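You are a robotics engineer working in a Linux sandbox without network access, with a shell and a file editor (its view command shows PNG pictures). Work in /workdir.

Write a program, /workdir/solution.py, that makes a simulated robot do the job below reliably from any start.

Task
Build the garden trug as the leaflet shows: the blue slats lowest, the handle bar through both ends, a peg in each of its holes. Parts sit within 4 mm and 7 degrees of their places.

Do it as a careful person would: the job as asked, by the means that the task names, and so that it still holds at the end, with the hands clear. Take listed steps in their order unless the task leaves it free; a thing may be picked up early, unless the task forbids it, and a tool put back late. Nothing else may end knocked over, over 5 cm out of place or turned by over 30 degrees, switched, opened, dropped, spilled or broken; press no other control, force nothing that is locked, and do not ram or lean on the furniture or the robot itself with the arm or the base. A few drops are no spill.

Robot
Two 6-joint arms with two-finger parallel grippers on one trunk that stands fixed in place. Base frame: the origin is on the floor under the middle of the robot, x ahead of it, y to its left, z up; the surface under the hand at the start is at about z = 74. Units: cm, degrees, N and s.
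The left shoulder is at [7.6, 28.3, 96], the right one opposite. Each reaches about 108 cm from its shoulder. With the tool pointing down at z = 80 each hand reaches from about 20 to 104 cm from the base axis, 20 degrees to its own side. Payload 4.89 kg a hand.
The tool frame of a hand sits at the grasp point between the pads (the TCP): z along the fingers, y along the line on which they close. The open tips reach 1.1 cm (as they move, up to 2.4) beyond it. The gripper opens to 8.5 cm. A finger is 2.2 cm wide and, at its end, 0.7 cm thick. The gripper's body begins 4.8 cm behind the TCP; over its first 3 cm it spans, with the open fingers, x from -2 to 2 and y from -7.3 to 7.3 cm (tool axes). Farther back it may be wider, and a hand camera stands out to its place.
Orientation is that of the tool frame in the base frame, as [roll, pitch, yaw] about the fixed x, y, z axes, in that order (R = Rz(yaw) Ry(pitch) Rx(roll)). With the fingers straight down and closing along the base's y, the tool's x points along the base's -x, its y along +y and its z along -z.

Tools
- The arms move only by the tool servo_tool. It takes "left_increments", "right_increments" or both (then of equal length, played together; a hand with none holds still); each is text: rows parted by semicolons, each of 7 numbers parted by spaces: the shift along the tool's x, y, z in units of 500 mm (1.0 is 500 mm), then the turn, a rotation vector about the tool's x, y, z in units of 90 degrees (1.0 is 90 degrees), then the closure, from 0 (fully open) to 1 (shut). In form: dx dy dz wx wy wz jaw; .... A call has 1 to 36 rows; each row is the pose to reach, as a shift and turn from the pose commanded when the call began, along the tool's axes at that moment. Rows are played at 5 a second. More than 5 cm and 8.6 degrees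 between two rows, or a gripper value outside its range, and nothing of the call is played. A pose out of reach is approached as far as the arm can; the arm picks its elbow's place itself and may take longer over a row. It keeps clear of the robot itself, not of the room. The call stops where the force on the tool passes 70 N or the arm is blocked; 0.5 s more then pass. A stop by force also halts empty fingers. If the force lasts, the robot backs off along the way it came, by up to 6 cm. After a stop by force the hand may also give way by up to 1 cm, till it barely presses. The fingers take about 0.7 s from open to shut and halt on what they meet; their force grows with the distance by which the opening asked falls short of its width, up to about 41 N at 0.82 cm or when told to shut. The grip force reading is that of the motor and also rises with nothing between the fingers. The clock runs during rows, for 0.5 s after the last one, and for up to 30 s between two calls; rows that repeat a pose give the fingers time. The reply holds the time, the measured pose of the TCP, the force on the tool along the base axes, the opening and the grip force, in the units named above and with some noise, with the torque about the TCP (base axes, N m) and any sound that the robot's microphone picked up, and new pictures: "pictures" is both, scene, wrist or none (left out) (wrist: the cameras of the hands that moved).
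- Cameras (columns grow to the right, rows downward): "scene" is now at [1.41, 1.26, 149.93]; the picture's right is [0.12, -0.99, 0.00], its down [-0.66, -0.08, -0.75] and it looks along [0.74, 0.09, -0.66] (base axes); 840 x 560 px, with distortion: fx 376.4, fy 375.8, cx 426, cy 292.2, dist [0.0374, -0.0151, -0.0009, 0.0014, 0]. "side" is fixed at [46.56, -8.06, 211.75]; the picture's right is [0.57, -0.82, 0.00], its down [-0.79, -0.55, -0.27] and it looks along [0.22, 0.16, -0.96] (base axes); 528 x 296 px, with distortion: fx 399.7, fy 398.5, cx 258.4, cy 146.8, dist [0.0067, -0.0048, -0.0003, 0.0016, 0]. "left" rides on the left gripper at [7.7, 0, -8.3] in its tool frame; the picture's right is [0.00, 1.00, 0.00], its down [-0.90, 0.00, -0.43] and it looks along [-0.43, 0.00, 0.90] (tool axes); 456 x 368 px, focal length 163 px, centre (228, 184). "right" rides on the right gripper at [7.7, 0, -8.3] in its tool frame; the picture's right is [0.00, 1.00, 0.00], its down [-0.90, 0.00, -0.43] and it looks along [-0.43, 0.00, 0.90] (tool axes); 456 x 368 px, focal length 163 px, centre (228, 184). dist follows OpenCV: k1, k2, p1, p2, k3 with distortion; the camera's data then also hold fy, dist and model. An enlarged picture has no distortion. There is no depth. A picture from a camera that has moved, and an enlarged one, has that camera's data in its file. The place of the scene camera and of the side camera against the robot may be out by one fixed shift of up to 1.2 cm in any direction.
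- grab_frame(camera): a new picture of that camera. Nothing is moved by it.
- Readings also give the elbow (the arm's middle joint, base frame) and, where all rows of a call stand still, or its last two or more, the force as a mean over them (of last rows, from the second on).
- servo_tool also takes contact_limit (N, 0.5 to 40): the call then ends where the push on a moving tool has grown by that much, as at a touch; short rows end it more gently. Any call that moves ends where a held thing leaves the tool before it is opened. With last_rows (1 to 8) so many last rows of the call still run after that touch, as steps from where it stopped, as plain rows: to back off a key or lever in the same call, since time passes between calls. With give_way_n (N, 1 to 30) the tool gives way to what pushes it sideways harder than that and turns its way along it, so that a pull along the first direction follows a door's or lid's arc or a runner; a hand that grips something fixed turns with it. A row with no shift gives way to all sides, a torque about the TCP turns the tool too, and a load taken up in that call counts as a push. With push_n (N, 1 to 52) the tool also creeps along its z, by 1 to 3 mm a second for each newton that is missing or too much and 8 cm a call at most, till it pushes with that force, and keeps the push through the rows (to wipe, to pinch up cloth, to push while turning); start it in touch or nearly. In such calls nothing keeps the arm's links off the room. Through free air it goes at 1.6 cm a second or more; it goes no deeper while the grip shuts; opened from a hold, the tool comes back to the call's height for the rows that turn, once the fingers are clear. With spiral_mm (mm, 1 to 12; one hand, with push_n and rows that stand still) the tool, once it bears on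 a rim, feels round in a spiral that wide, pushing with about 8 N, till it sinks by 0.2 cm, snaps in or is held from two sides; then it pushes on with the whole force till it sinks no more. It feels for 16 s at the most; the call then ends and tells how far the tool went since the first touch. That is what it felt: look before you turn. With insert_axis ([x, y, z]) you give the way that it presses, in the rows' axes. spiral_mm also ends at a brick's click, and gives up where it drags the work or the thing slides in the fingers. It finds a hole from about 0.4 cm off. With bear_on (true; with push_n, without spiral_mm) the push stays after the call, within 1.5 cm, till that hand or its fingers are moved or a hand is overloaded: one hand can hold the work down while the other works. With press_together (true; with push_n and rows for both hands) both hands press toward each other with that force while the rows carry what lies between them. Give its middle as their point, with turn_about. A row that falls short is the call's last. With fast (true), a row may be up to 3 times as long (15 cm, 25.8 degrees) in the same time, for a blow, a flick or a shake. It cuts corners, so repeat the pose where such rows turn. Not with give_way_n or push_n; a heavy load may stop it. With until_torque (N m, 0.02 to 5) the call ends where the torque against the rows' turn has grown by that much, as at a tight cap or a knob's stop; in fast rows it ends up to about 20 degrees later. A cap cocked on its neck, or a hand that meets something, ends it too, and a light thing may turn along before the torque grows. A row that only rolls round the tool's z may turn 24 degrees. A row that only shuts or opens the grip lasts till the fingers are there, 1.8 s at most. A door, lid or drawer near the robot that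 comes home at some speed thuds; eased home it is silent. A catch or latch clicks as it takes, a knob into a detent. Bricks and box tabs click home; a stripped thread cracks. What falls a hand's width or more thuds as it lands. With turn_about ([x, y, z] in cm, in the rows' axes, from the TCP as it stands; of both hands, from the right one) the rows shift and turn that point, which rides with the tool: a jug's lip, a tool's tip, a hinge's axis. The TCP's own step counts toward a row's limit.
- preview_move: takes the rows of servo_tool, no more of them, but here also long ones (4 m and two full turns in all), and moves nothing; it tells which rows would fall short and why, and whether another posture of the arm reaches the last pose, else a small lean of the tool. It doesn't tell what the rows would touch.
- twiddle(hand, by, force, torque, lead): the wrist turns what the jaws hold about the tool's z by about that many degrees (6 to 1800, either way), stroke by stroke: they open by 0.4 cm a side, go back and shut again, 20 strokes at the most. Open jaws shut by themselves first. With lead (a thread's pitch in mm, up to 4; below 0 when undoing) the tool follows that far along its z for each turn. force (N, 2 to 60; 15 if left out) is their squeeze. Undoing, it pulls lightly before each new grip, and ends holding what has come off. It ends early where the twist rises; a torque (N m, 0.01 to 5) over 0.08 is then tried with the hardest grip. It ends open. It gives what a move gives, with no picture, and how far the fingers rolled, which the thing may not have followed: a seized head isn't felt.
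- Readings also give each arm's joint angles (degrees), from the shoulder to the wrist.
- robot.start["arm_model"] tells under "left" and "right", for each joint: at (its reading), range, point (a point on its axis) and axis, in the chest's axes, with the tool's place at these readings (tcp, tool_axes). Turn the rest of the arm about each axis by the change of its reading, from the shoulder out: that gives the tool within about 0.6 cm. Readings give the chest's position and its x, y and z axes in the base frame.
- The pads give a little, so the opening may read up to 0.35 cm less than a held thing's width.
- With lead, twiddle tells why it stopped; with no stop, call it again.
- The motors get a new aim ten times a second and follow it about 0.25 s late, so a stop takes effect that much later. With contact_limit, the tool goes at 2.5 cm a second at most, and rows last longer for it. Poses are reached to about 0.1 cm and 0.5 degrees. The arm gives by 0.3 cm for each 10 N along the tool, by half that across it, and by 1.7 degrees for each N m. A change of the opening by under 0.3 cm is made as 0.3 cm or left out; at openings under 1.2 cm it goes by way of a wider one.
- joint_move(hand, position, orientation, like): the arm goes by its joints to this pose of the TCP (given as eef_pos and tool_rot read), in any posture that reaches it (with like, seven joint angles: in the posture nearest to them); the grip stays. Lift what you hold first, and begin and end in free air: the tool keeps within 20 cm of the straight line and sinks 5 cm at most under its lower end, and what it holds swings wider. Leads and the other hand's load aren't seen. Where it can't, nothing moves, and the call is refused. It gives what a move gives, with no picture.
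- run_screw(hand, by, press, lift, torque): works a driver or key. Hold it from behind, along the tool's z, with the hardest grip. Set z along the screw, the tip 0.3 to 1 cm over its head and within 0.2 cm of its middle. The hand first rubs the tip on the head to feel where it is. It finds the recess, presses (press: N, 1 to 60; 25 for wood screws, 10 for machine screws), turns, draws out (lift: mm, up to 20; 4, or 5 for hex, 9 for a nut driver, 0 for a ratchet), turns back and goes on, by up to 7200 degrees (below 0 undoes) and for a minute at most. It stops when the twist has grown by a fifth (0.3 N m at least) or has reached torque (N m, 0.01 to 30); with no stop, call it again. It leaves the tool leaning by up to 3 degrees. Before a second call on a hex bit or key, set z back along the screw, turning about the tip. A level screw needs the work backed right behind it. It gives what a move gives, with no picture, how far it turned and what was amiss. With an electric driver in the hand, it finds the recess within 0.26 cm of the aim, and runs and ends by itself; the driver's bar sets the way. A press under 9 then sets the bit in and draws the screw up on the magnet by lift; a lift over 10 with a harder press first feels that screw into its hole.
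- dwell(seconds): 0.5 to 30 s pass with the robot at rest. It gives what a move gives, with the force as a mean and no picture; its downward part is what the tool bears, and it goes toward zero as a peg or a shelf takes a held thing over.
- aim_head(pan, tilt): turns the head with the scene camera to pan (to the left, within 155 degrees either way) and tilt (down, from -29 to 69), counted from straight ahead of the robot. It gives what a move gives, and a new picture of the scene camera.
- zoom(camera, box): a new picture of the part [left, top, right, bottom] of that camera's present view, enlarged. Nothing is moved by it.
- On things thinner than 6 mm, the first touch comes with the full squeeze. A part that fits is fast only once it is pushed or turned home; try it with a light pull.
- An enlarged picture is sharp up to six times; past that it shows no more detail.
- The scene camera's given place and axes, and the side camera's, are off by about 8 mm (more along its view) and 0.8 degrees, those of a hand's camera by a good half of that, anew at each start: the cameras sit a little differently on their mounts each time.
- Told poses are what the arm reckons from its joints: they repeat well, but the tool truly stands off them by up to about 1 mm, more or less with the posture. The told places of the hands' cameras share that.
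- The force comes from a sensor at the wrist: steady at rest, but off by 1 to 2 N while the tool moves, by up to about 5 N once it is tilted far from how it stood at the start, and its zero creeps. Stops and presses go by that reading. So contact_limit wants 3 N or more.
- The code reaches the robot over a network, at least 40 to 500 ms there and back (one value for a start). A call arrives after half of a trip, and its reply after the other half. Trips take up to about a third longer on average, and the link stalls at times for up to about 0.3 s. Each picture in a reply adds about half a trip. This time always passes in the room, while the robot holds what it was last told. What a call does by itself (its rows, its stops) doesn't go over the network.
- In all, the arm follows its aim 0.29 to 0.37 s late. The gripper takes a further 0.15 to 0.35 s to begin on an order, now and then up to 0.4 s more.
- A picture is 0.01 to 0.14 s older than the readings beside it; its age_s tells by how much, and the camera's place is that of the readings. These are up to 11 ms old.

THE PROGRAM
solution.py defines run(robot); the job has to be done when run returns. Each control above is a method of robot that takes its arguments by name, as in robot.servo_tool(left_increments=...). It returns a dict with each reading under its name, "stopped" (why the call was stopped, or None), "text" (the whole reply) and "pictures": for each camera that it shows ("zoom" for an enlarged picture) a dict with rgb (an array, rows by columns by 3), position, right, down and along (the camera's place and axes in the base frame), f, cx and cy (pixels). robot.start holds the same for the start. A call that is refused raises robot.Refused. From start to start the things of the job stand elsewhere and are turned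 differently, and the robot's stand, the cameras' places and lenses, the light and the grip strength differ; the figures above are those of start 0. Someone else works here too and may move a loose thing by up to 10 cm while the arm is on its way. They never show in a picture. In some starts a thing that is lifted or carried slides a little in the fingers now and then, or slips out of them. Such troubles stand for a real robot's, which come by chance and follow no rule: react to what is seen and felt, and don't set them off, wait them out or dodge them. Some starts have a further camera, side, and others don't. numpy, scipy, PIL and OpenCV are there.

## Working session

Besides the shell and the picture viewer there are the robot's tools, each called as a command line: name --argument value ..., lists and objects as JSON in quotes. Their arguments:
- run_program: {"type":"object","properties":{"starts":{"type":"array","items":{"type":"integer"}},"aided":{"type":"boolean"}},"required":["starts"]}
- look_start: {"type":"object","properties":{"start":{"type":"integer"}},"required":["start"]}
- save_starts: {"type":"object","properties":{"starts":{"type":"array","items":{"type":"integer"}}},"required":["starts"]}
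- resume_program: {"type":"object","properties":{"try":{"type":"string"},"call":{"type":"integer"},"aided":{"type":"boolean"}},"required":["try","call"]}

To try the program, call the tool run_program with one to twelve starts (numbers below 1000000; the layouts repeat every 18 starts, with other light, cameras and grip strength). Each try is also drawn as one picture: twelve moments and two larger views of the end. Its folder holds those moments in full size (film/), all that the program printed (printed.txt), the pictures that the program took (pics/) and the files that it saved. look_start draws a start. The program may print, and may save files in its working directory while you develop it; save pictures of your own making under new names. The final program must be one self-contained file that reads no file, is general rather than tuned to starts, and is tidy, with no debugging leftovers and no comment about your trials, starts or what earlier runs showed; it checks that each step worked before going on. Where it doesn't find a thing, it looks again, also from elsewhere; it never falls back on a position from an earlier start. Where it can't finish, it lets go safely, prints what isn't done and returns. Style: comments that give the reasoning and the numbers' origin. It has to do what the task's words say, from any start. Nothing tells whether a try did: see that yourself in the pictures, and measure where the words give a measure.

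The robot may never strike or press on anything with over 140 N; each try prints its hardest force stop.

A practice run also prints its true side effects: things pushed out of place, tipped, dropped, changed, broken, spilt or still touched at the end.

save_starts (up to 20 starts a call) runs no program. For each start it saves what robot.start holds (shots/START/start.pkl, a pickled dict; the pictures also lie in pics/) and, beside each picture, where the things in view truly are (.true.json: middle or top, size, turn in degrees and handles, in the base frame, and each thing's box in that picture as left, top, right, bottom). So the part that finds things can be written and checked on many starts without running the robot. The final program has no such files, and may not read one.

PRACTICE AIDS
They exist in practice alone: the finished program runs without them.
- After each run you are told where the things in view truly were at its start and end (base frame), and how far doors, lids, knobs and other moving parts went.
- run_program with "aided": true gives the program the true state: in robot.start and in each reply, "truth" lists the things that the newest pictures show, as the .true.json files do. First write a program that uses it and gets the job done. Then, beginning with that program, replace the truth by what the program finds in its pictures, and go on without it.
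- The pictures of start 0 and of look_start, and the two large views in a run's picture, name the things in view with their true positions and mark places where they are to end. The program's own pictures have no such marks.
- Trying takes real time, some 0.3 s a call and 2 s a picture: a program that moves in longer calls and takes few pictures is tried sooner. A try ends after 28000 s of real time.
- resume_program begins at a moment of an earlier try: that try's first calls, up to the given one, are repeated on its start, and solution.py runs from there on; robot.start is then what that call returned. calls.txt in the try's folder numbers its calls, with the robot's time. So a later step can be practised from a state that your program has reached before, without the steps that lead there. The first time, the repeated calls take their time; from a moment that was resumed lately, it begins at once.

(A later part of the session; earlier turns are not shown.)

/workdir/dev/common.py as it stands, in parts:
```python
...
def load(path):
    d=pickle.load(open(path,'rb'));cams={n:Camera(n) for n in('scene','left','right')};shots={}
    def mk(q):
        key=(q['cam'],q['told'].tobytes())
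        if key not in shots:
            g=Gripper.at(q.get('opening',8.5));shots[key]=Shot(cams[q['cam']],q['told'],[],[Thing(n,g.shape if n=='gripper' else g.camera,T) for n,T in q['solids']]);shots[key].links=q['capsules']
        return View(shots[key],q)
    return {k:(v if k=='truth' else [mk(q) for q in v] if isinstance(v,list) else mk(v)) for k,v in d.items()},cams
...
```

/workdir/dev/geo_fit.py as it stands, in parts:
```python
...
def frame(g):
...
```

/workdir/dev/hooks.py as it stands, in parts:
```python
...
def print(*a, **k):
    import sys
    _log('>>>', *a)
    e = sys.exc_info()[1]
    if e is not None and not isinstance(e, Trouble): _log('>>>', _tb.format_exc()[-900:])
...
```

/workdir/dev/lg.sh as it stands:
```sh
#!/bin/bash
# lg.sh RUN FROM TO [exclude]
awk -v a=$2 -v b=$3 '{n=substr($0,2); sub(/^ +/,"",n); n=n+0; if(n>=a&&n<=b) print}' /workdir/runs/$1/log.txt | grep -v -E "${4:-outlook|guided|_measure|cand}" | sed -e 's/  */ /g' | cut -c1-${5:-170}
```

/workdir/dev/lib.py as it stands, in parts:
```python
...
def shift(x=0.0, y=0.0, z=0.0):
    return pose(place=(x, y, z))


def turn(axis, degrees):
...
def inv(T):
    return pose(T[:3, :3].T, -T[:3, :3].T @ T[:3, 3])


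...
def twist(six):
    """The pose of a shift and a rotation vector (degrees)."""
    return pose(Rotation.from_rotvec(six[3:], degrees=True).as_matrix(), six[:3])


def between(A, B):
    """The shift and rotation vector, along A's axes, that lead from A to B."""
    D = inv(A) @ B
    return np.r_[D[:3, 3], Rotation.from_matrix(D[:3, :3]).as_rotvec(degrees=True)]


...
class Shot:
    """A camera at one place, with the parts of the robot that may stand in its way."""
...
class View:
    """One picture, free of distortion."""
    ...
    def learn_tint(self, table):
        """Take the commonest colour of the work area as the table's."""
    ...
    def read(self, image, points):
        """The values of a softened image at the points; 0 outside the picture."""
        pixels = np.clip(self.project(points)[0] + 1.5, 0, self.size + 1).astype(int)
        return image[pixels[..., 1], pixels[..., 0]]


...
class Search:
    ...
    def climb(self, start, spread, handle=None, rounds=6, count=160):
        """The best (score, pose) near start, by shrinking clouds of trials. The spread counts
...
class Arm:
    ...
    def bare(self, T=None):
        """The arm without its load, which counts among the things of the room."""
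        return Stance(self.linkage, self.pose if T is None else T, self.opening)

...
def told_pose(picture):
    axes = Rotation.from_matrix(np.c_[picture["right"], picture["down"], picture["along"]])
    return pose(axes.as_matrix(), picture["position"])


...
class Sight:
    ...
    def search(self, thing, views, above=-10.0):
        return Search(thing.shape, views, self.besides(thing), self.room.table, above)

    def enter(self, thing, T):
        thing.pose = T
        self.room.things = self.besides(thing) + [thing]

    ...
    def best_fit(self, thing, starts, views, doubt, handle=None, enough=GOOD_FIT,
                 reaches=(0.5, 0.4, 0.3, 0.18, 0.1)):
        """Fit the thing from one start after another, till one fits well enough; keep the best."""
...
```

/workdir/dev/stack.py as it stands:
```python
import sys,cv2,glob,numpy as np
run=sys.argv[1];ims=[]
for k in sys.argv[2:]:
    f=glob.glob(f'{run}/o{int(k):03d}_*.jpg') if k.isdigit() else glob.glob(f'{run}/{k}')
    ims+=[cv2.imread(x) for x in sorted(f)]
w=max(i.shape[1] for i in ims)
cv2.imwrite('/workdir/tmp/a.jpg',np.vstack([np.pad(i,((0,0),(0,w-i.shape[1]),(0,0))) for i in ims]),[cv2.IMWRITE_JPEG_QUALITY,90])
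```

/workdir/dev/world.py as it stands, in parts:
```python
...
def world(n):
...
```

run_program --starts '[1,14,4,10,15,3,8,11,12,13]'

```text
start 1: the program ran to its end; ended at 657 s after 323 calls; force stops 0; side effects: none; picture: runs/012_start1/film.png
truly, at the start (base frame, cm): trug frame middle [86.0, 20.8, 83.0], turned -112.0 degrees; side slat middle [84.6, 47.5, 76.5], turned -90.0 degrees; side slat middle [84.6, -7.5, 76.5], turned -90.0 degrees; side slat middle [89.4, 47.5, 76.5], turned -90.0 degrees; side slat middle [89.4, -7.5, 76.5], turned -90.0 degrees; handle bar middle [65.8, 19.7, 75.0], turned -74.0 degrees; locking peg middle [95.0, -5.8, 76.5], turned -10.0 degrees; locking peg middle [66.4, -10.7, 76.5], turned 166.0 degrees
truly, at the end (base frame, cm): trug frame middle [86.0, 20.8, 83.0], turned -112.0 degrees; side slat middle [90.5, 19.1, 77.1], turned 68.0 degrees; side slat middle [81.6, 22.6, 77.1], turned -112.0 degrees; side slat middle [90.4, 19.1, 80.9], turned -112.0 degrees; side slat middle [81.7, 22.5, 80.9], turned 68.0 degrees; handle bar middle [86.1, 20.7, 88.9], turned -112.0 degrees; locking peg middle [81.3, 8.7, 89.6], turned 45.0 degrees; locking peg middle [90.9, 32.8, 89.6], turned -96.0 degrees
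[166] >>> Trouble: the plain slat met something on its way in.
[178] >>> Trouble: the plain slat met something on its way in.

start 14: the program ran to its end; ended at 586 s after 296 calls; force stops 0; side effects: none; picture: runs/012_start14/film.png
truly, at the start (base frame, cm): trug frame middle [86.4, 22.0, 83.0], turned -101.0 degrees; side slat middle [84.6, 47.5, 76.5], turned -90.0 degrees; side slat middle [84.6, -7.5, 76.5], turned -90.0 degrees; side slat middle [89.4, 47.5, 76.5], turned -90.0 degrees; side slat middle [89.4, -7.5, 76.5], turned -90.0 degrees; handle bar middle [67.4, 30.5, 75.0], turned 98.0 degrees; locking peg middle [74.3, 21.7, 76.5], turned 32.0 degrees; locking peg middle [75.4, 3.8, 76.5], turned -93.0 degrees
truly, at the end (base frame, cm): trug frame middle [86.4, 22.1, 83.0], turned -101.0 degrees; side slat middle [91.0, 21.2, 77.1], turned -101.0 degrees; side slat middle [81.8, 23.0, 77.1], turned -102.0 degrees; side slat middle [91.0, 21.1, 80.9], turned -102.0 degrees; side slat middle [81.8, 23.0, 80.9], turned 79.0 degrees; handle bar middle [86.4, 22.0, 88.9], turned 79.0 degrees; locking peg middle [88.9, 34.8, 89.6], turned 112.0 degrees; locking peg middle [83.9, 9.3, 89.6], turned -178.0 degrees

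start 4: the program ran to its end; ended at 1042 s after 444 calls; force stops 0; side effects: none; picture: runs/012_start4/film.png
truly, at the start (base frame, cm): trug frame middle [73.1, 17.5, 83.0], turned -93.0 degrees; side slat middle [74.6, 47.5, 76.5], turned -90.0 degrees; side slat middle [74.6, -7.5, 76.5], turned -90.0 degrees; side slat middle [79.4, 47.5, 76.5], turned -90.0 degrees; side slat middle [79.4, -7.5, 76.5], turned -90.0 degrees; handle bar middle [56.6, -0.9, 75.0], turned 68.0 degrees; locking peg middle [83.6, 33.2, 76.5], turned 52.0 degrees; locking peg middle [85.1, 3.0, 76.5], turned 136.0 degrees
truly, at the end (base frame, cm): trug frame middle [72.9, 17.5, 83.0], turned -92.0 degrees; side slat middle [77.5, 17.4, 77.1], turned 88.0 degrees; side slat middle [68.2, 17.7, 77.1], turned 88.0 degrees; side slat middle [77.6, 17.5, 80.9], turned 88.0 degrees; side slat middle [68.1, 17.7, 80.9], turned -92.0 degrees; handle bar middle [72.9, 17.5, 88.9], turned -92.0 degrees; locking peg middle [73.3, 30.5, 89.6], turned 158.0 degrees; locking peg middle [72.5, 4.6, 89.6], turned -151.0 degrees
[ 98] >>> Trouble: the blue slat slipped out of the left hand.
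[172] >>> Trouble: the plain slat slipped out of the left hand.
[264] >>> Trouble: the bar slipped out of the left hand.
[295] >>> Trouble: the bar slipped out of the left hand.
[337] >>> Trouble: the bar met something on its way in.

start 10: the program ran to its end; ended at 811 s after 373 calls; force stops 0; side effects: none; picture: runs/012_start10/film.png
truly, at the start (base frame, cm): trug frame middle [82.0, 9.3, 83.0], turned 96.0 degrees; side slat middle [79.6, 37.5, 76.5], turned -90.0 degrees; side slat middle [79.6, -17.5, 76.5], turned -90.0 degrees; side slat middle [84.4, 37.5, 76.5], turned -90.0 degrees; side slat middle [84.4, -17.5, 76.5], turned -90.0 degrees; handle bar middle [62.1, 5.8, 75.0], turned -61.0 degrees; locking peg middle [64.2, -15.2, 76.5], turned 6.0 degrees; locking peg middle [93.7, -17.1, 76.5], turned -36.0 degrees
truly, at the end (base frame, cm): trug frame middle [82.0, 9.3, 83.0], turned 96.0 degrees; side slat middle [86.6, 9.8, 77.1], turned -85.0 degrees; side slat middle [77.3, 8.9, 77.1], turned 96.0 degrees; side slat middle [86.6, 9.8, 80.9], turned 96.0 degrees; side slat middle [77.3, 8.9, 80.9], turned -84.0 degrees; handle bar middle [81.9, 9.3, 88.9], turned 96.0 degrees; locking peg middle [80.6, 22.2, 89.6], turned 3.0 degrees; locking peg middle [83.2, -3.6, 89.6], turned 57.0 degrees
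[ 75] >>> Trouble: the blue slat slipped out of the right hand.
[249] >>> Trouble: the peg slipped out of the right hand.

start 15: the program ran to its end; ended at 946 s after 403 calls; force stops 0; side effects: none; picture: runs/012_start15/film.png
truly, at the start (base frame, cm): trug frame middle [79.5, 10.9, 83.0], turned -90.0 degrees; side slat middle [84.6, 37.5, 76.5], turned -90.0 degrees; side slat middle [84.6, -17.5, 76.5], turned -90.0 degrees; side slat middle [89.4, 37.5, 76.5], turned -90.0 degrees; side slat middle [89.4, -17.5, 76.5], turned -90.0 degrees; handle bar middle [71.0, 10.0, 75.0], turned -90.0 degrees; locking peg middle [64.0, -3.1, 76.5], turned 164.0 degrees; locking peg middle [93.5, 0.2, 76.5], turned 16.0 degrees
truly, at the end (base frame, cm): trug frame middle [79.4, 10.9, 83.0], turned -90.0 degrees; side slat middle [84.0, 10.8, 77.1], turned 90.0 degrees; side slat middle [74.7, 10.9, 77.1], turned 90.0 degrees; side slat middle [84.0, 10.9, 80.9], turned 90.0 degrees; side slat middle [74.6, 10.9, 80.9], turned -90.0 degrees; handle bar middle [79.4, 10.9, 88.9], turned 90.0 degrees; locking peg middle [79.3, -2.1, 89.6], turned -138.0 degrees; locking peg middle [79.4, 23.9, 89.6], turned 3.0 degrees
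[ 68] >>> Trouble: the blue slat met something on its way in.
[ 80] >>> Trouble: the blue slat met something on its way in.
[284] >>> Trouble: the peg slipped out of the left hand.
[343] >>> Trouble: no hand can get at the peg.

start 3: the program ran to its end; ended at 669 s after 290 calls; force stops 0; side effects: none; picture: runs/012_start3/film.png
truly, at the start (base frame, cm): trug frame middle [81.8, 5.7, 83.0], turned -75.0 degrees; side slat middle [84.6, 32.5, 76.5], turned -90.0 degrees; side slat middle [84.6, -22.5, 76.5], turned -90.0 degrees; side slat middle [89.4, 32.5, 76.5], turned -90.0 degrees; side slat middle [89.4, -22.5, 76.5], turned -90.0 degrees; handle bar middle [65.2, 10.7, 75.0], turned 94.0 degrees; locking peg middle [77.6, -29.2, 76.5], turned 84.0 degrees; locking peg middle [61.1, -9.9, 76.5], turned 16.0 degrees
truly, at the end (base frame, cm): trug frame middle [81.8, 5.7, 83.0], turned -75.0 degrees; side slat middle [86.4, 6.9, 77.1], turned -75.0 degrees; side slat middle [77.3, 4.5, 77.1], turned -75.0 degrees; side slat middle [86.3, 6.8, 80.9], turned 105.0 degrees; side slat middle [77.3, 4.5, 80.9], turned -75.0 degrees; handle bar middle [81.7, 5.7, 88.9], turned -76.0 degrees; locking peg middle [78.5, 18.3, 89.6], turned 58.0 degrees; locking peg middle [85.0, -6.9, 89.6], turned -75.0 degrees

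start 8: the program ran to its end; ended at 833 s after 349 calls; force stops 0; side effects: none; picture: runs/012_start8/film.png
truly, at the start (base frame, cm): trug frame middle [75.9, 13.6, 83.0], turned -107.0 degrees; side slat middle [74.6, 42.5, 76.5], turned -90.0 degrees; side slat middle [74.6, -12.5, 76.5], turned -90.0 degrees; side slat middle [79.4, 42.5, 76.5], turned -90.0 degrees; side slat middle [79.4, -12.5, 76.5], turned -90.0 degrees; handle bar middle [59.3, 34.9, 75.0], turned 79.0 degrees; locking peg middle [62.7, -2.8, 76.5], turned 147.0 degrees; locking peg middle [58.7, 12.3, 76.5], turned -87.0 degrees
truly, at the end (base frame, cm): trug frame middle [75.9, 13.6, 83.0], turned -107.0 degrees; side slat middle [80.4, 12.3, 77.1], turned -107.0 degrees; side slat middle [71.4, 15.0, 77.1], turned 73.0 degrees; side slat middle [80.3, 12.3, 80.9], turned -107.0 degrees; side slat middle [71.4, 15.0, 80.9], turned -107.0 degrees; handle bar middle [75.8, 13.6, 88.9], turned 73.0 degrees; locking peg middle [72.0, 1.3, 89.6], turned -141.0 degrees; locking peg middle [79.7, 26.0, 89.6], turned -1.0 degrees
[180] >>> Trouble: the bar slipped out of the left hand.
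[208] >>> Trouble: the bar slipped out of the left hand.

start 11: the program ran to its end; ended at 690 s after 293 calls; force stops 0; side effects: none; picture: runs/012_start11/film.png
truly, at the start (base frame, cm): trug frame middle [85.4, 22.2, 83.0], turned -89.0 degrees; side slat middle [84.6, 52.5, 76.5], turned -90.0 degrees; side slat middle [84.6, -2.5, 76.5], turned -90.0 degrees; side slat middle [89.4, 52.5, 76.5], turned -90.0 degrees; side slat middle [89.4, -2.5, 76.5], turned -90.0 degrees; handle bar middle [68.8, 10.4, 75.0], turned -86.0 degrees; locking peg middle [73.5, 17.4, 76.5], turned -34.0 degrees; locking peg middle [73.3, 13.6, 76.5], turned 168.0 degrees
truly, at the end (base frame, cm): trug frame middle [85.2, 22.2, 83.0], turned -89.0 degrees; side slat middle [89.9, 22.3, 77.1], turned -89.0 degrees; side slat middle [80.5, 22.1, 77.1], turned 91.0 degrees; side slat middle [89.8, 22.3, 80.9], turned 91.0 degrees; side slat middle [80.5, 22.2, 80.9], turned 90.0 degrees; handle bar middle [85.2, 22.1, 88.9], turned -89.0 degrees; locking peg middle [85.0, 35.2, 89.6], turned 75.0 degrees; locking peg middle [85.4, 9.1, 89.6], turned -132.0 degrees
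[155] >>> Trouble: the plain slat met something on its way in.

start 12: the program ran to its end; ended at 671 s after 280 calls; force stops 0; side effects: none; picture: runs/012_start12/film.png
truly, at the start (base frame, cm): trug frame middle [74.0, 20.0, 83.0], turned -90.0 degrees; side slat middle [74.6, 47.5, 76.5], turned -90.0 degrees; side slat middle [74.6, -7.5, 76.5], turned -90.0 degrees; side slat middle [79.4, 47.5, 76.5], turned -90.0 degrees; side slat middle [79.4, -7.5, 76.5], turned -90.0 degrees; handle bar middle [64.0, 20.6, 75.0], turned 86.0 degrees; locking peg middle [55.4, 12.1, 76.5], turned 72.0 degrees; locking peg middle [82.6, 12.1, 76.5], turned 145.0 degrees
truly, at the end (base frame, cm): trug frame middle [74.0, 20.0, 83.0], turned -90.0 degrees; side slat middle [78.7, 20.0, 77.1], turned 90.0 degrees; side slat middle [69.3, 20.0, 77.1], turned -90.0 degrees; side slat middle [78.7, 20.1, 80.9], turned 90.0 degrees; side slat middle [69.3, 20.0, 80.9], turned -90.0 degrees; handle bar middle [74.0, 20.0, 88.9], turned -90.0 degrees; locking peg middle [74.0, 7.0, 89.6], turned -4.0 degrees; locking peg middle [74.0, 32.9, 89.6], turned -128.0 degrees

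start 13: the program ran to its end; ended at 595 s after 297 calls; force stops 0; side effects: none; picture: runs/012_start13/film.png
truly, at the start (base frame, cm): trug frame middle [83.3, 21.3, 83.0], turned -92.0 degrees; side slat middle [84.6, 47.5, 76.5], turned -90.0 degrees; side slat middle [84.6, -7.5, 76.5], turned -90.0 degrees; side slat middle [89.4, 47.5, 76.5], turned -90.0 degrees; side slat middle [89.4, -7.5, 76.5], turned -90.0 degrees; handle bar middle [72.6, 25.5, 75.0], turned -89.0 degrees; locking peg middle [95.1, 20.5, 76.5], turned 56.0 degrees; locking peg middle [99.3, -11.9, 76.5], turned -94.0 degrees
truly, at the end (base frame, cm): trug frame middle [83.2, 21.2, 83.0], turned -92.0 degrees; side slat middle [88.0, 21.1, 77.1], turned 88.0 degrees; side slat middle [78.5, 21.4, 77.1], turned 88.0 degrees; side slat middle [87.9, 21.1, 80.9], turned 88.0 degrees; side slat middle [78.6, 21.3, 80.9], turned -92.0 degrees; handle bar middle [83.2, 21.3, 88.9], turned -92.0 degrees; locking peg middle [83.6, 34.2, 89.6], turned -8.0 degrees; locking peg middle [82.7, 8.4, 89.6], turned -18.0 degrees
```

```bash
cd /workdir; ls runs/012_start1 | grep -v -E "jpg|pkl"; dev/lg.sh 012_start1 148 195 'outlook|_measure|cand|lack' 200; 
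```

```text
calls.txt
film
film.png
log.txt
pics
printed.txt
solution.py
[149 346s] took left 0.88 [-0.6 -0.2 0.6]
[154 362s] route left [[62.0, 6.0, 84.0], [53.0, 17.0, 84.0], [59.0, 24.0, 84.0], [79.0, 17.0, 92.0]] cpu 2.5
[159 379s] measured [0.07 0.06 9.56] F [-0.2 -0.2 -0.8] w 0.88
[161 383s] guided [-0.04 0.01 -0.04 0.07 0.07 0.21] [-0.2 0.2 -0.4]
[162 387s] guided [-0.02 0.01 -0. 0.07 0.07 0.21] [-0.1 -0.1 0. ]
[165 387s] measured [-0.02 0. 4.51] F [-0.1 -0.1 0. ] w 0.88
[165 387s] guided [-0.02 0. 0.01 0.08 0.17 0.02] [-0.1 -0.1 0. ]
[166 389s] STOP servo_tool stopped in row 6 (left hand): the force on the tool changed by as much as was asked; the commanded pose now lies on the row's line, as far along as the tool got [('left', [-
[166 389s] >>> Trouble: the plain slat met something on its way in.
[171 396s] measured [ 0.11 -0.05 3.37] F [-0.1 0. -0.4] w 0.88
[173 400s] guided [ 0.08 -0.01 -0.02 0.08 -0.08 -0.24] [ 0.1 0.1 -0.5]
[176 400s] measured [ 0.02 -0.01 4.38] F [ 0.1 0.1 -0.5] w 0.88
[177 403s] guided [ 0.03 0.04 -0.04 -0.02 -0.04 0.13] [ 0. -0.2 -0.3]
[178 404s] STOP servo_tool stopped in row 5 (left hand): the force on the tool changed by as much as was asked; the commanded pose now lies on the row's line, as far along as the tool got [('left', [-
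[178 404s] >>> Trouble: the plain slat met something on its way in.
[183 406s] measured [0.01 0.03 3.49] F [-0.1 -0.3 -0.5] w 0.88
[184 409s] guided [-0. 0.06 0.05 0.11 0.22 0.1 ] [-0.1 0. -0.8]
[187 409s] measured [0.02 0.04 4.46] F [-0.1 0. -0.8] w 0.88
[187 409s] guided [0.02 0.04 0.01 0.02 0.13 0.12] [-0.1 0. -0.8]
[188 414s] guided [ 0.03 -0.03 0.02 -0.08 0.13 0.02] [-0.6 0.5 0.2]
[193 418s] fit o031_confirm.jpg plain slat 0.99 d0.16 [81.64 22.42 80.88] rpy[-0.7 0. 68.5]
[193 418s] SEATED plain slat [-0.04 -0.04 -0.05 -0.68 -0.09 0.39]
```

```bash
cd /workdir; dev/lg.sh 012_start15 52 96 'outlook|_measure|cand|lack' 200;  dev/lg.sh 012_start11 138 170 'outlook|_measure|cand|lack' 200
```

```text
[ 53 158s] took left 0.87 [-0.2 0. 0.5]
[ 54 160s] route left [[85.0, 39.0, 88.0], [94.0, 24.0, 88.0], [84.0, 9.0, 92.0]] cpu 0.4
[ 59 174s] best_fit find_in_hand blue slat 0.78 [84.21 11.05 90.11] rpy[ 0.3 0. -90.2] o016_find_in_hand.jpg cpu 1.7
[ 59 174s] measured [ 0.11 -0.05 13.36] F [-0.1 0.4 -0.4] w 0.87
[ 61 180s] guided [-0.01 0.07 -0.01 0.04 -0.11 -0.1 ] [-0.1 0.2 -0.7]
[ 62 184s] guided [-0.01 -0.03 -0.02 0.04 -0.11 -0.1 ] [-0.7 0.1 0.1]
[ 65 184s] best_fit find_in_hand blue slat 0.68 [84.17 10.97 85.15] rpy[ 0.9 -0.1 -90.2] o018_find_in_hand.jpg cpu 1.7
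[ 65 184s] measured [0.06 0.04 8.33] F [-0.7 0.1 0.1] w 0.87
[ 67 191s] guided [ 0.01 -0.09 -0.06 0.16 0.13 -0.08] [-0.5 1.1 -0.1]
[ 68 193s] STOP servo_tool stopped in row 5 (left hand): the force on the tool changed by as much as was asked; the commanded pose now lies on the row's line, as far along as the tool got [('left', [0
[ 68 193s] >>> Trouble: the blue slat met something on its way in.
[ 69 193s] fit o020_confirm.jpg frame 0.80 d0.10 [79.43 10.89 73.97] rpy[-0. 0. 89.8]
[ 73 198s] best_fit find_in_hand blue slat 0.72 [84.2 10.89 84.02] rpy[ 0.4 0.3 -90.2] o021_find_in_hand.jpg cpu 1.7
[ 73 198s] measured [ 0.01 -0. 7.26] F [-0.3 -0.4 -0.7] w 0.87
[ 75 205s] guided [-0. -0.02 0.04 -0.2 0.11 0.05] [-0.2 0. -1.3]
[ 78 205s] best_fit find_in_hand blue slat 0.79 [84.17 10.89 85.04] rpy[ 0. 0.2 -90.2] o023_find_in_hand.jpg cpu 1.6
[ 78 205s] measured [0.01 0.02 8.29] F [-0.2 0. -1.3] w 0.87
[ 79 210s] guided [-0. -0.02 -0.07 -0.15 0.08 -0. ] [-0.5 -0.2 -1. ]
[ 80 212s] STOP servo_tool stopped in row 5 (left hand): the force on the tool changed by as much as was asked; the commanded pose now lies on the row's line, as far along as the tool got [('left', [-
[ 80 212s] >>> Trouble: the blue slat met something on its way in.
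[ 81 212s] fit o025_confirm.jpg frame 0.74 d0.17 [79.34 10.89 73.97] rpy[ 0. -0. 89.8]
[ 85 215s] best_fit find_in_hand blue slat 0.71 [84.18 10.9 84.06] rpy[ 0. 0.3 -90.2] o026_find_in_hand.jpg cpu 1.9
[ 85 215s] measured [ 0.01 -0.03 7.29] F [-0.2 -0.2 -0.8] w 0.87
[ 86 220s] guided [-0.03 -0. 0.12 -0.12 0.13 0.03] [-0.7 -0.1 -0.9]
[ 89 220s] best_fit find_in_hand blue slat 0.8 [84.14 10.89 85.12] rpy[ 0. 0.2 -90.2] o028_find_in_hand.jpg cpu 1.7
[ 89 220s] measured [ 0.01 -0.02 8.35] F [-0.7 -0.1 -0.9] w 0.87
[ 90 225s] guided [-0. 0.05 -0. -0.1 0.07 -0.02] [-0.8 -0.1 -0.5]
[ 91 231s] guided [-0.01 0.03 -0.08 -0.1 0.07 -0.02] [-0.3 -0.3 -0.5]
[ 96 235s] fit o030_confirm.jpg blue slat 0.96 d0.14 [84.08 10.73 77.03] rpy[ -0.1 -0. -90.3]
[ 96 235s] SEATED blue slat [-0.11 0.04 -0.03 0.08 0.04 -0.16]
[139 352s] took left 0.88 [0.3 1.1 0.3]
[140 355s] route left None cpu 7.2
[141 367s] route left [[79.0, -5.0, 93.0], [70.0, 5.0, 88.0], [64.0, 19.0, 84.0], [64.0, 19.0, 84.0], [81.0, 25.0, 93.0]] cpu 0.9
[147 387s] measured [ 0.03 -0. 9.61] F [-0.4 -0.4 0.3] w 0.88
[147 387s] guided [-0.03 0. 0.01 -0.13 0.03 0.18] [-0.4 -0.4 0.3]
[148 393s] guided [-0.06 0.01 -0.09 -0.13 0.03 0.18] [-0.4 -0.3 0.5]
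[151 393s] measured [ 0.13 -0.08 4.48] F [-0.4 -0.3 0.5] w 0.88
[153 399s] guided [-0.02 -0.02 0.03 0.23 0.23 0.31] [-0.1 -0.1 0.3]
[155 402s] STOP servo_tool stopped in row 6 (left hand): the force on the tool changed by as much as was asked; the commanded pose now lies on the row's line, as far along as the tool got [('left', [0
[155 402s] >>> Trouble: the plain slat met something on its way in.
[160 408s] measured [ 0.01 -0.02 3.19] F [-0.2 0. 0.3] w 0.88
[162 414s] guided [ 0.06 -0.09 -0.08 0.14 0.2 -0.36] [-0.8 -0.3 0.3]
[165 414s] measured [-0.08 0.09 4.2 ] F [-0.8 -0.3 0.3] w 0.88
[166 418s] guided [-0.04 0.01 -0.01 -0.12 0.3 -0.28] [ 0. -0.3 0.5]
[167 421s] guided [-0.07 0.03 0.07 -0.12 0.3 -0.18] [-0.1 -0.4 0.6]
```

```bash
cd /workdir; grep -h STOP runs/012_start1/log.txt runs/012_start15/log.txt runs/012_start11/log.txt | sed -e 's/.*tool got//' ; ls runs/012_start15/*.jpg | sed -n 14,32p | xargs -n1 basename | tr '\n' ' '; python3 dev/stack.py runs/012_start15 19 22 24
```

```text
 [('left', [-0.3, -0.2, -0.5], 0.88), ('right', [0.1, -0.3, -0.8], 2.0)]
 [('left', [-0.5, -0.2, -0.5], 0.91), ('right', [-0.8, 0.6, 0.0], 2.0)]
 [('left', [0.1, -0.2, -0.5], 0.87), ('right', [-0.6, 1.1, -2.2], 8.51)]
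 [('left', [-0.1, 0.0, -0.8], 0.87), ('right', [-0.5, 1.6, -2.3], 8.51)]
[283   661s]   STOP servo_tool stopped in row 21 (left hand): the held thing left the tool; the commanded pose is now the measured one [('left', [-0.7, 0.2, -0.6], 0.0), ('right', [-0.8, 1.1, -1.6], 2.07)]
 [('left', [0.6, -0.2, -0.1], 0.88), ('right', [0.1, 0.1, 0.3], 8.52)]
o014_confirm.jpg o015_confirm.jpg o016_find_in_hand.jpg o017_measure.jpg o018_find_in_hand.jpg o019_measure.jpg o020_confirm.jpg o021_find_in_hand.jpg o022_measure.jpg o023_find_in_hand.jpg o024_measure.jpg o025_confirm.jpg o026_find_in_hand.jpg o027_measure.jpg o028_find_in_hand.jpg o029_measure.jpg o030_confirm.jpg o031_confirm.jpg o032_find_in_hand.jpg 
```

View /workdir/tmp/a.jpg

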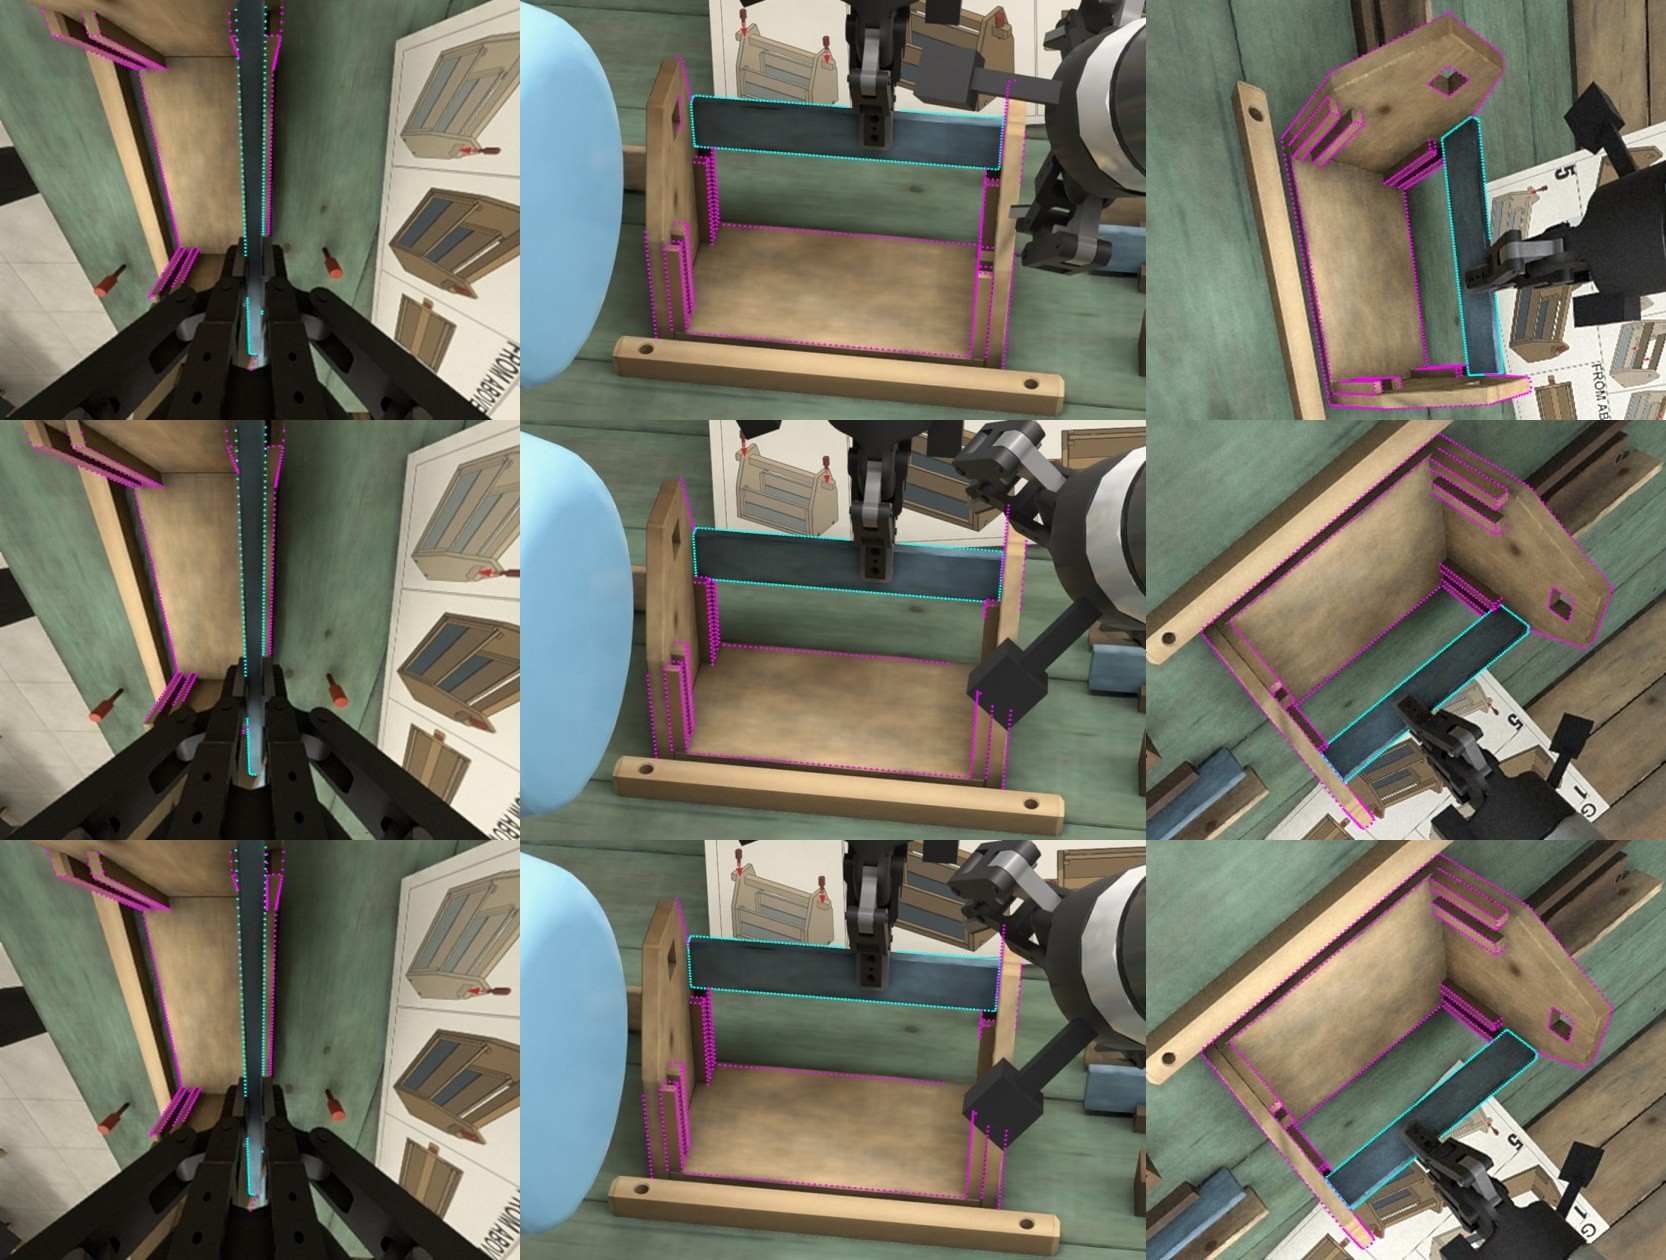

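```bash
cd /workdir; grep -E "calibrated|outlook" runs/012_start15/log.txt | sed -n 9,18p | sed -e 's/  */ /g' | cut -c1-260; sed -n 68,74p runs/012_start15/calls.txt | cut -c1-150; ls runs/012_start15/pics | sed -n 100,125p | tr '\n' ' '
```

```text
[ 25 69s] calibrated [('scene', array([-0.21, 3.91, 0.64, 1.44, -0.12, -0.47])), ('left', array([ 0.35, -0.4 , 0.16, -0.5 , 0.15, -0.07])), ('right', array([-0.19, -0.15, -0.02, 0.23, -0.05, -0.12]))] level 73.993
[ 35 99s] outlook left [86.59 12.32 96.84] rpy[173.6 17. 59. ] cpu 0.2
[ 37 108s] outlook left [88.12 10.34 96.99] rpy[-179.8 17.9 -120. ] cpu 0.3
[ 40 119s] outlook right [81.48 12.31 95.77] rpy[173.2 34.3 148.1] cpu 0.3
[ 42 124s] outlook right [81.49 9.58 95.72] rpy[-173.4 34.4 -148.2] cpu 0.3
[ 45 139s] outlook right [ 64.94 -2.01 101.48] rpy[131.8 -15.2 96.9] cpu 0.7
[ 70 198s] outlook right [ 61.67 -2.18 103.59] rpy[137.6 29.5 138.4] cpu 0.7
[ 82 215s] outlook right [ 61.56 -2.22 103.6 ] rpy[137.5 29.5 138.3] cpu 0.6
[102 258s] outlook left [83.38 26.13 97.61] rpy[-130.9 -7.8 176.5] cpu 0.9
[141 346s] outlook right [ 66.67 -1.52 103.84] rpy[130.4 7.6 116.6] cpu 0.9
68 193.2 s servo_tool
69 193.5 s zoom
70 198.2 s servo_tool
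71 198.6 s zoom
72 199.2 s zoom
73 199.7 s zoom
74 203.4 s servo_tool
108_zoom.png 110_zoom.json 110_zoom.png 111_zoom.json 111_zoom.png 113_zoom.json 113_zoom.png 119_zoom.json 119_zoom.png 120_zoom.json 120_zoom.png 121_zoom.json 121_zoom.png 125_zoom.json 125_zoom.png 126_zoom.json 126_zoom.png 127_zoom.json 127_zoom.png 132_zoom.json 132_zoom.png 133_zoom.json 133_zoom.png 134_zoom.json 134_zoom.png 142_zoom.json 
```

```bash
cd /workdir; grep -H "calibrated" runs/01[012]*/log.txt | sed -e 's/  */ /g' -e 's/array//g' -e 's/runs.//' -e 's/.log.txt.*calibrated//' | uniq | cut -c1-200; grep -h calibrate runs/012_start15/log.txt | head -1| cut -c1-120;  cp runs/012_start15/o00?_calibrate.jpg tmp/a.jpg
```

```text
010_start18 [('scene', ([ 1.42, 1.4 , -0.64, 0.39, 0.49, 0.55])), ('left', ([-0.01, -0.1 , -0.47, 0.19, 0.18, -0.12])), ('right', ([-0.54, -0.11, 0.15, -0.09, -0.09, 0.24]))] level 73.968
010_start20 [('scene', ([ 0.08, 1.09, -0.35, 0.34, -0.23, 0.74])), ('left', ([-0.13, -0.16, 0.32, 0.11, 0.26, 0.63])), ('right', ([-0.17, -0.32, -0.01, 0.31, -0.06, -0.16]))] level 74.022
010_start4 [('scene', ([-0.04, 0.71, -0.87, -0.27, 0.93, -0.48])), ('left', ([-0.42, 0.36, -0.19, 0.12, 0.19, -0.18])), ('right', ([ 0.29, -0.37, 0.05, 0.09, -0.17, -0.02]))] level 74.024
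010_start5 [('scene', ([-0.7 , -0.64, 0.03, 0.47, 0.34, -0.19])), ('left', ([ 0.1 , -0.57, 0.65, 0.38, -0.03, -0.16])), ('right', ([-0. , 0.08, 0.42, 0.49, -0.24, -0.55]))] level 74.057
011_start1 [('scene', ([-0.63, -0.26, 0.18, -0.38, -0.86, 0.56])), ('left', ([ 0.07, -0.01, 0.04, -0.1 , -0.4 , 0.28])), ('right', ([ 0.14, -0.09, -0.81, -0.28, -0.14, 0.34]))] level 74.026
011_start14 [('scene', ([-1.16, 0.14, 0.63, 0.22, -0.25, 0.54])), ('left', ([ 0.61, -0.01, -0.73, -0.07, -0.08, 0.15])), ('right', ([-0.49, -0.49, 0.3 , 0.21, -0.2 , -0.21]))] level 73.97
011_start4 [('scene', ([-0.08, 0.77, -0.84, -0.24, 0.95, -0.46])), ('left', ([-0.42, 0.35, -0.16, 0.11, 0.19, -0.17])), ('right', ([ 0.27, -0.35, 0.04, 0.21, -0.18, -0.02]))] level 74.001
011_start5 [('scene', ([-0.67, -0.62, 0.05, 0.48, 0.33, -0.2 ])), ('left', ([ 0.1 , -0.56, 0.64, 0.38, -0.02, -0.17])), ('right', ([ 0. , 0.07, 0.42, 0.51, -0.23, -0.55]))] level 74.057
011_start7 [('scene', ([ 1.2 , 0.35, 1.45, 0.94, 1.16, -0.33])), ('left', ([-0.06, -0.04, 0.75, 0.23, -0.02, 0.52])), ('right', ([ 0.31, 0.15, 0.67, -0.21, 0.03, 0.2 ]))] level 74.048
011_start9 [('scene', ([-1.31, 0.29, 0.14, -0.31, 0.54, -0.12])), ('left', ([ 0.35, 0.01, 0.37, -0. , -0.06, 0.43])), ('right', ([ 0.4 , 0.26, -0.01, -0.17, 0.02, -0.02]))] level 74.073
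012_start1 [('scene', ([-0.62, -0.26, 0.19, -0.38, -0.86, 0.56])), ('left', ([ 0.07, -0.01, 0.05, -0.1 , -0.42, 0.28])), ('right', ([ 0.13, -0.09, -0.8 , -0.27, -0.13, 0.34]))] level 74.012
012_start10 [('scene', ([ 0.24, 1.41, -0.65, 0.26, 0.67, -0.47])), ('left', ([ 0.2 , 0.13, 0.15, -0.1 , -0.14, 0.48])), ('right', ([ 0.13, -0.09, -0.09, -0.06, -0.17, -0.13]))] level 73.979
012_start11 [('scene', ([ 0.45, 0.3 , -1.91, -0.22, -0.29, -0.39])), ('left', ([-0.57, -0.19, -0.13, 0.38, -0.18, -0.31])), ('right', ([-0.05, -0.09, -0.1 , -0.21, -0.38, 0.02]))] level 74.018
012_start12 [('scene', ([ 0.34, 0.57, -0.32, 0.67, -0.41, 0.42])), ('left', ([ 0.23, 0.3 , 0.32, -0.33, 0.11, 0.53])), ('right', ([-0.55, 0.11, -0.59, -0.16, -0.04, 0.3 ]))] level 73.962
012_start13 [('scene', ([-0.51, 1.07, 2.19, 0.14, 0.39, 0.13])), ('left', ([-0.08, 0.36, -0.18, 0.5 , 0.02, -0.16])), ('right', ([-0.63, 0.09, 0.03, -0.68, -0.21, 0.1 ]))] level 73.996
012_start14 [('scene', ([-1.16, 0.18, 0.65, 0.23, -0.25, 0.55])), ('left', ([ 0.6 , -0.02, -0.73, -0.09, -0.07, 0.16])), ('right', ([-0.48, -0.48, 0.3 , 0.22, -0.21, -0.21]))] level 73.962
012_start15 [('scene', ([-0.21, 3.91, 0.64, 1.44, -0.12, -0.47])), ('left', ([ 0.35, -0.4 , 0.16, -0.5 , 0.15, -0.07])), ('right', ([-0.19, -0.15, -0.02, 0.23, -0.05, -0.12]))] level 73.993
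012_start3 [('scene', ([-0.58, 0.84, -0.44, 0.06, 0.67, 0.04])), ('left', ([ 0.3 , 0.18, 0.81, -0.17, 0.24, 0.65])), ('right', ([ 0.15, 0.11, 0.88, 0.1 , 0.1 , -0.03]))] level 74.035
012_start4 [('scene', ([-0.02, 0.75, -0.85, -0.25, 0.92, -0.48])), ('left', ([-0.4 , 0.34, -0.16, 0.1 , 0.19, -0.18])), ('right', ([ 0.27, -0.36, 0.05, 0.22, -0.18, -0.03]))] level 74.002
012_start8 [('scene', ([-0.04, 0.39, 0.54, 0.9 , 0.08, -0.45])), ('left', ([-0.08, 0.12, -0.39, 0.28, -0.24, 0.39])), ('right', ([ 0.08, 0.08, 0.65, -0.31, 0.66, -0.14]))] level 73.991
[ 25    69s]  fit o003_calibrate.jpg frame 0.92 d0.42 [79.48 10.91 73.99] rpy[ 0.  -0.  89.9]
```

View /workdir/tmp/a.jpg

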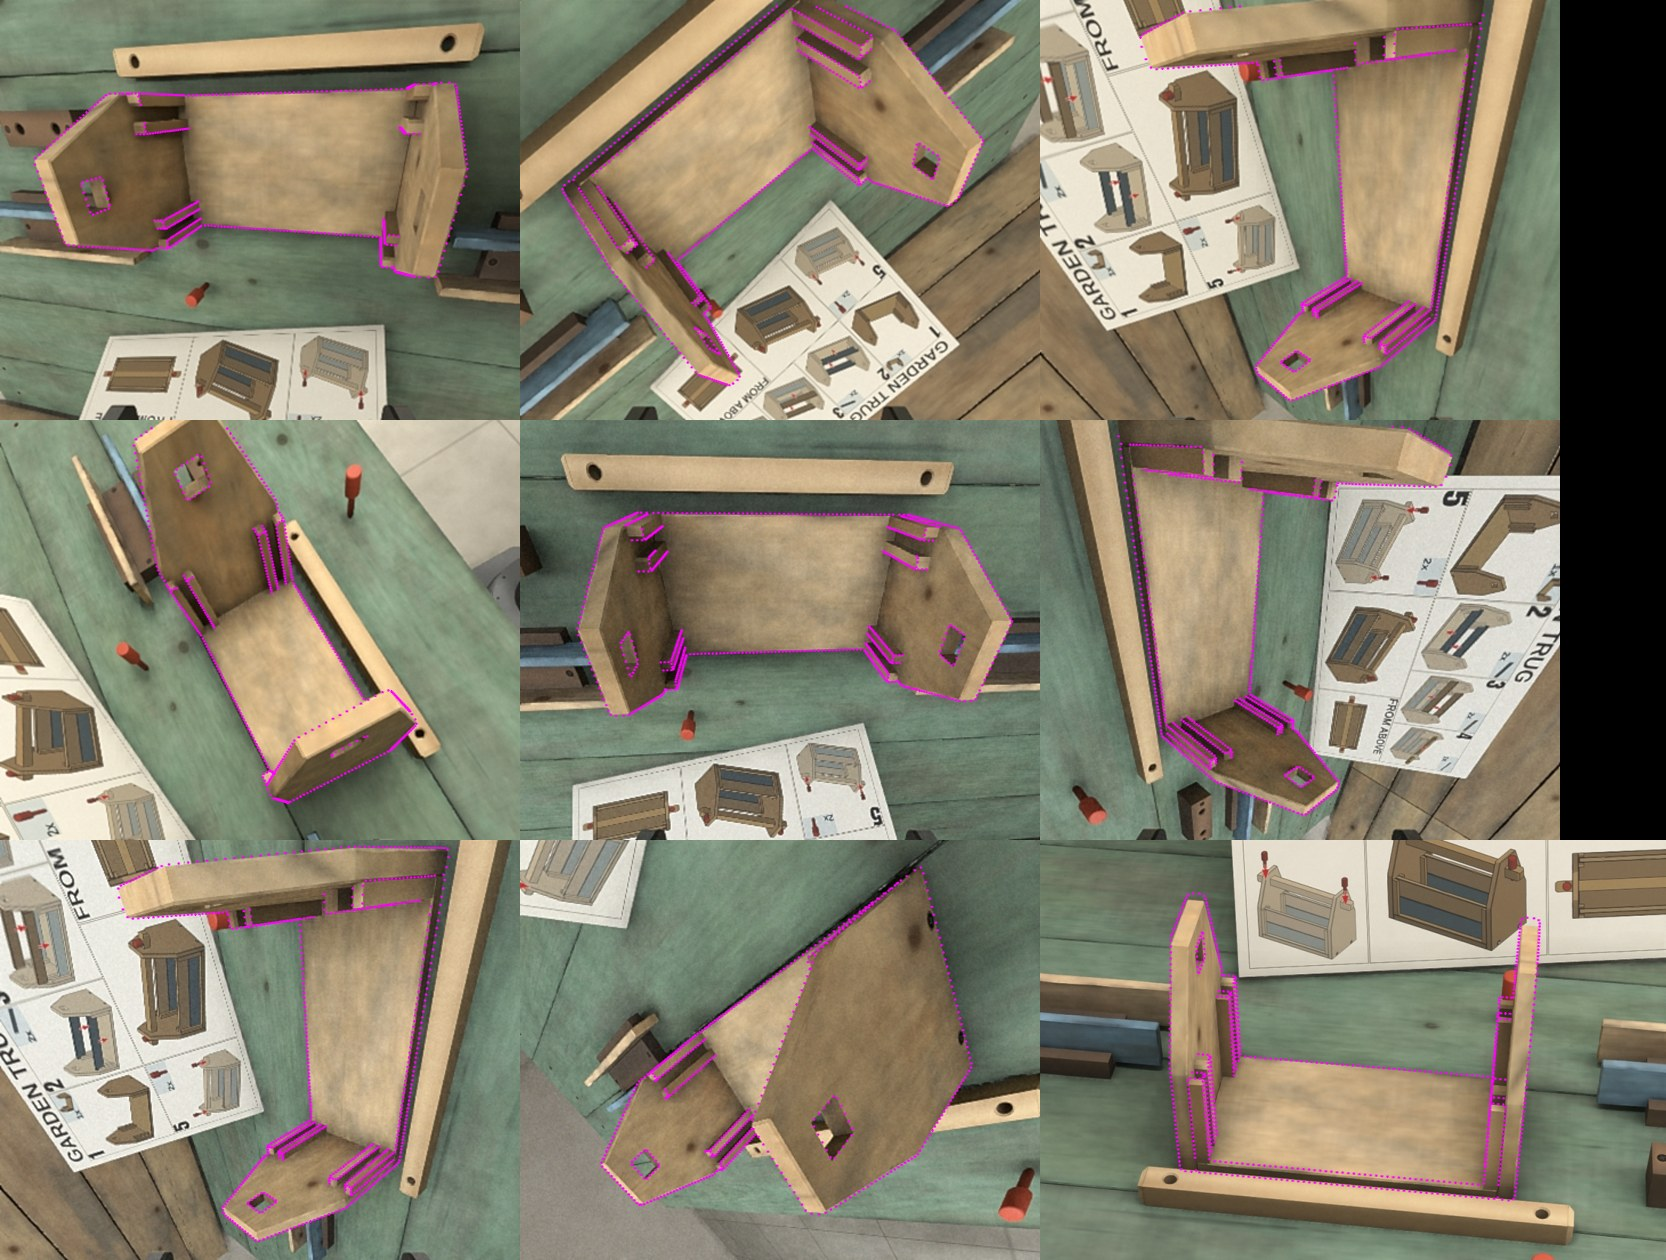

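```bash
cd /workdir/dev; cat ../runs/012_start15/pics/025_zoom.json | head -c 600; cat > t_h.py <<'E'
from world import *
import re
from PIL import Image
np.set_printoptions(precision=2)
def pic(run,n):
    f=glob.glob(f'/workdir/runs/{run}/pics/{n:03d}_zoom.json')[0];j=json.load(open(f));j['rgb']=np.array(Image.open(f[:-4]+'png'))[...,:3];return j
def setup(run):
    log=open(f'/workdir/runs/{run}/log.txt').read()
    m=re.findall(r'\[ *(\d+) +\d+s\] +fit o\d+_calibrate.jpg frame \S+ d\S+ \[([^]]*)\] rpy\[([^]]*)\]',log)[-1];n=int(m[0])
    job=world(int(run.split('start')[1])%18);s=job.sight
    true=shift(*map(float,m[1].split()))@turn('z',float(m[2].split()[2]))
    j=pic(run,n);s.room.things=[];s.enter(s.frame,true)
    v=View(Shot(job.rig.head,told_pose(j),[a.bare() for a in job.rig.arms]),j)
    first=min(int(f.split('/')[-1][:3]) for f in glob.glob(f'/workdir/runs/{run}/pics/*_zoom.json'));j0=pic(run,first)
    View(Shot(job.rig.head,told_pose(j0),[]),j0).learn_tint(74)
    return job,v,true
if __name__=='__main__':
  for run in sys.argv[1:]:
    job,v,true=setup(run);s=job.sight;frame=s.frame
    rough=s.search(frame,[v]).climb(true,(2,2,0.5,0,0,3),rounds=8)[1];res=[]
    for jolt in [np.zeros(6), *np.random.default_rng(0).normal(size=(30, 6)) * (1, 1, 1, 0, 0, 2)]:
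        sh=s.best_fit(frame,[rough@twist(jolt)],[v],(1,1,1,.7,.7,3),reaches=(1.0,0.7,0.5,0.3,0.3,0.18))
        res.append((round(sh,2),between(np.eye(4),inv(v.shot.pose)@true@inv(frame.pose)@v.shot.pose)))
    first=next((r for r in res if r[0]>.85),res[0]);best=max(res,key=lambda r:r[0])
    print(run,first,best,sum(r[0]>best[0]-.02 for r in res),flush=True)
E
(python3 t_h.py 012_start15 012_start13 012_start11 012_start1 011_start7 > /tmp/r1 & python3 t_h.py 012_start3 012_start8 012_start10 012_start12 010_start18 > /tmp/r2; wait); cat /tmp/r1 /tmp/r2 | sed -e 's/np.float64//g' -e 's/array//g'
```

```text
cat: ../runs/012_start15/pics/025_zoom.json: No such file or directory
Traceback (most recent call last):
  File "/workdir/dev/t_h.py", line 19, in <module>
    job,v,true=setup(run);s=job.sight;frame=s.frame
               ~~~~~^^^^^
  File "/workdir/dev/t_h.py", line 12, in setup
    j=pic(run,n);s.room.things=[];s.enter(s.frame,true)
  File "/workdir/dev/t_h.py", line 6, in pic
    f=glob.glob(f'/workdir/runs/{run}/pics/{n:03d}_zoom.json')[0];j=json.load(open(f));j['rgb']=np.array(Image.open(f[:-4]+'png'))[...,:3];return j
      ~~~~~~~~~~~~~~~~~~~~~~~~~~~~~~~~~~~~~~~~~~~~~~~~~~~~~~~~^^^
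IndexError: list index out of range
Traceback (most recent call last):
  File "/workdir/dev/t_h.py", line 19, in <module>
    job,v,true=setup(run);s=job.sight;frame=s.frame
               ~~~~~^^^^^
  File "/workdir/dev/t_h.py", line 12, in setup
    j=pic(run,n);s.room.things=[];s.enter(s.frame,true)
  File "/workdir/dev/t_h.py", line 6, in pic
    f=glob.glob(f'/workdir/runs/{run}/pics/{n:03d}_zoom.json')[0];j=json.load(open(f));j['rgb']=np.array(Image.open(f[:-4]+'png'))[...,:3];return j
      ~~~~~~~~~~~~~~~~~~~~~~~~~~~~~~~~~~~~~~~~~~~~~~~~~~~~~~~~^^^
IndexError: list index out of range
```

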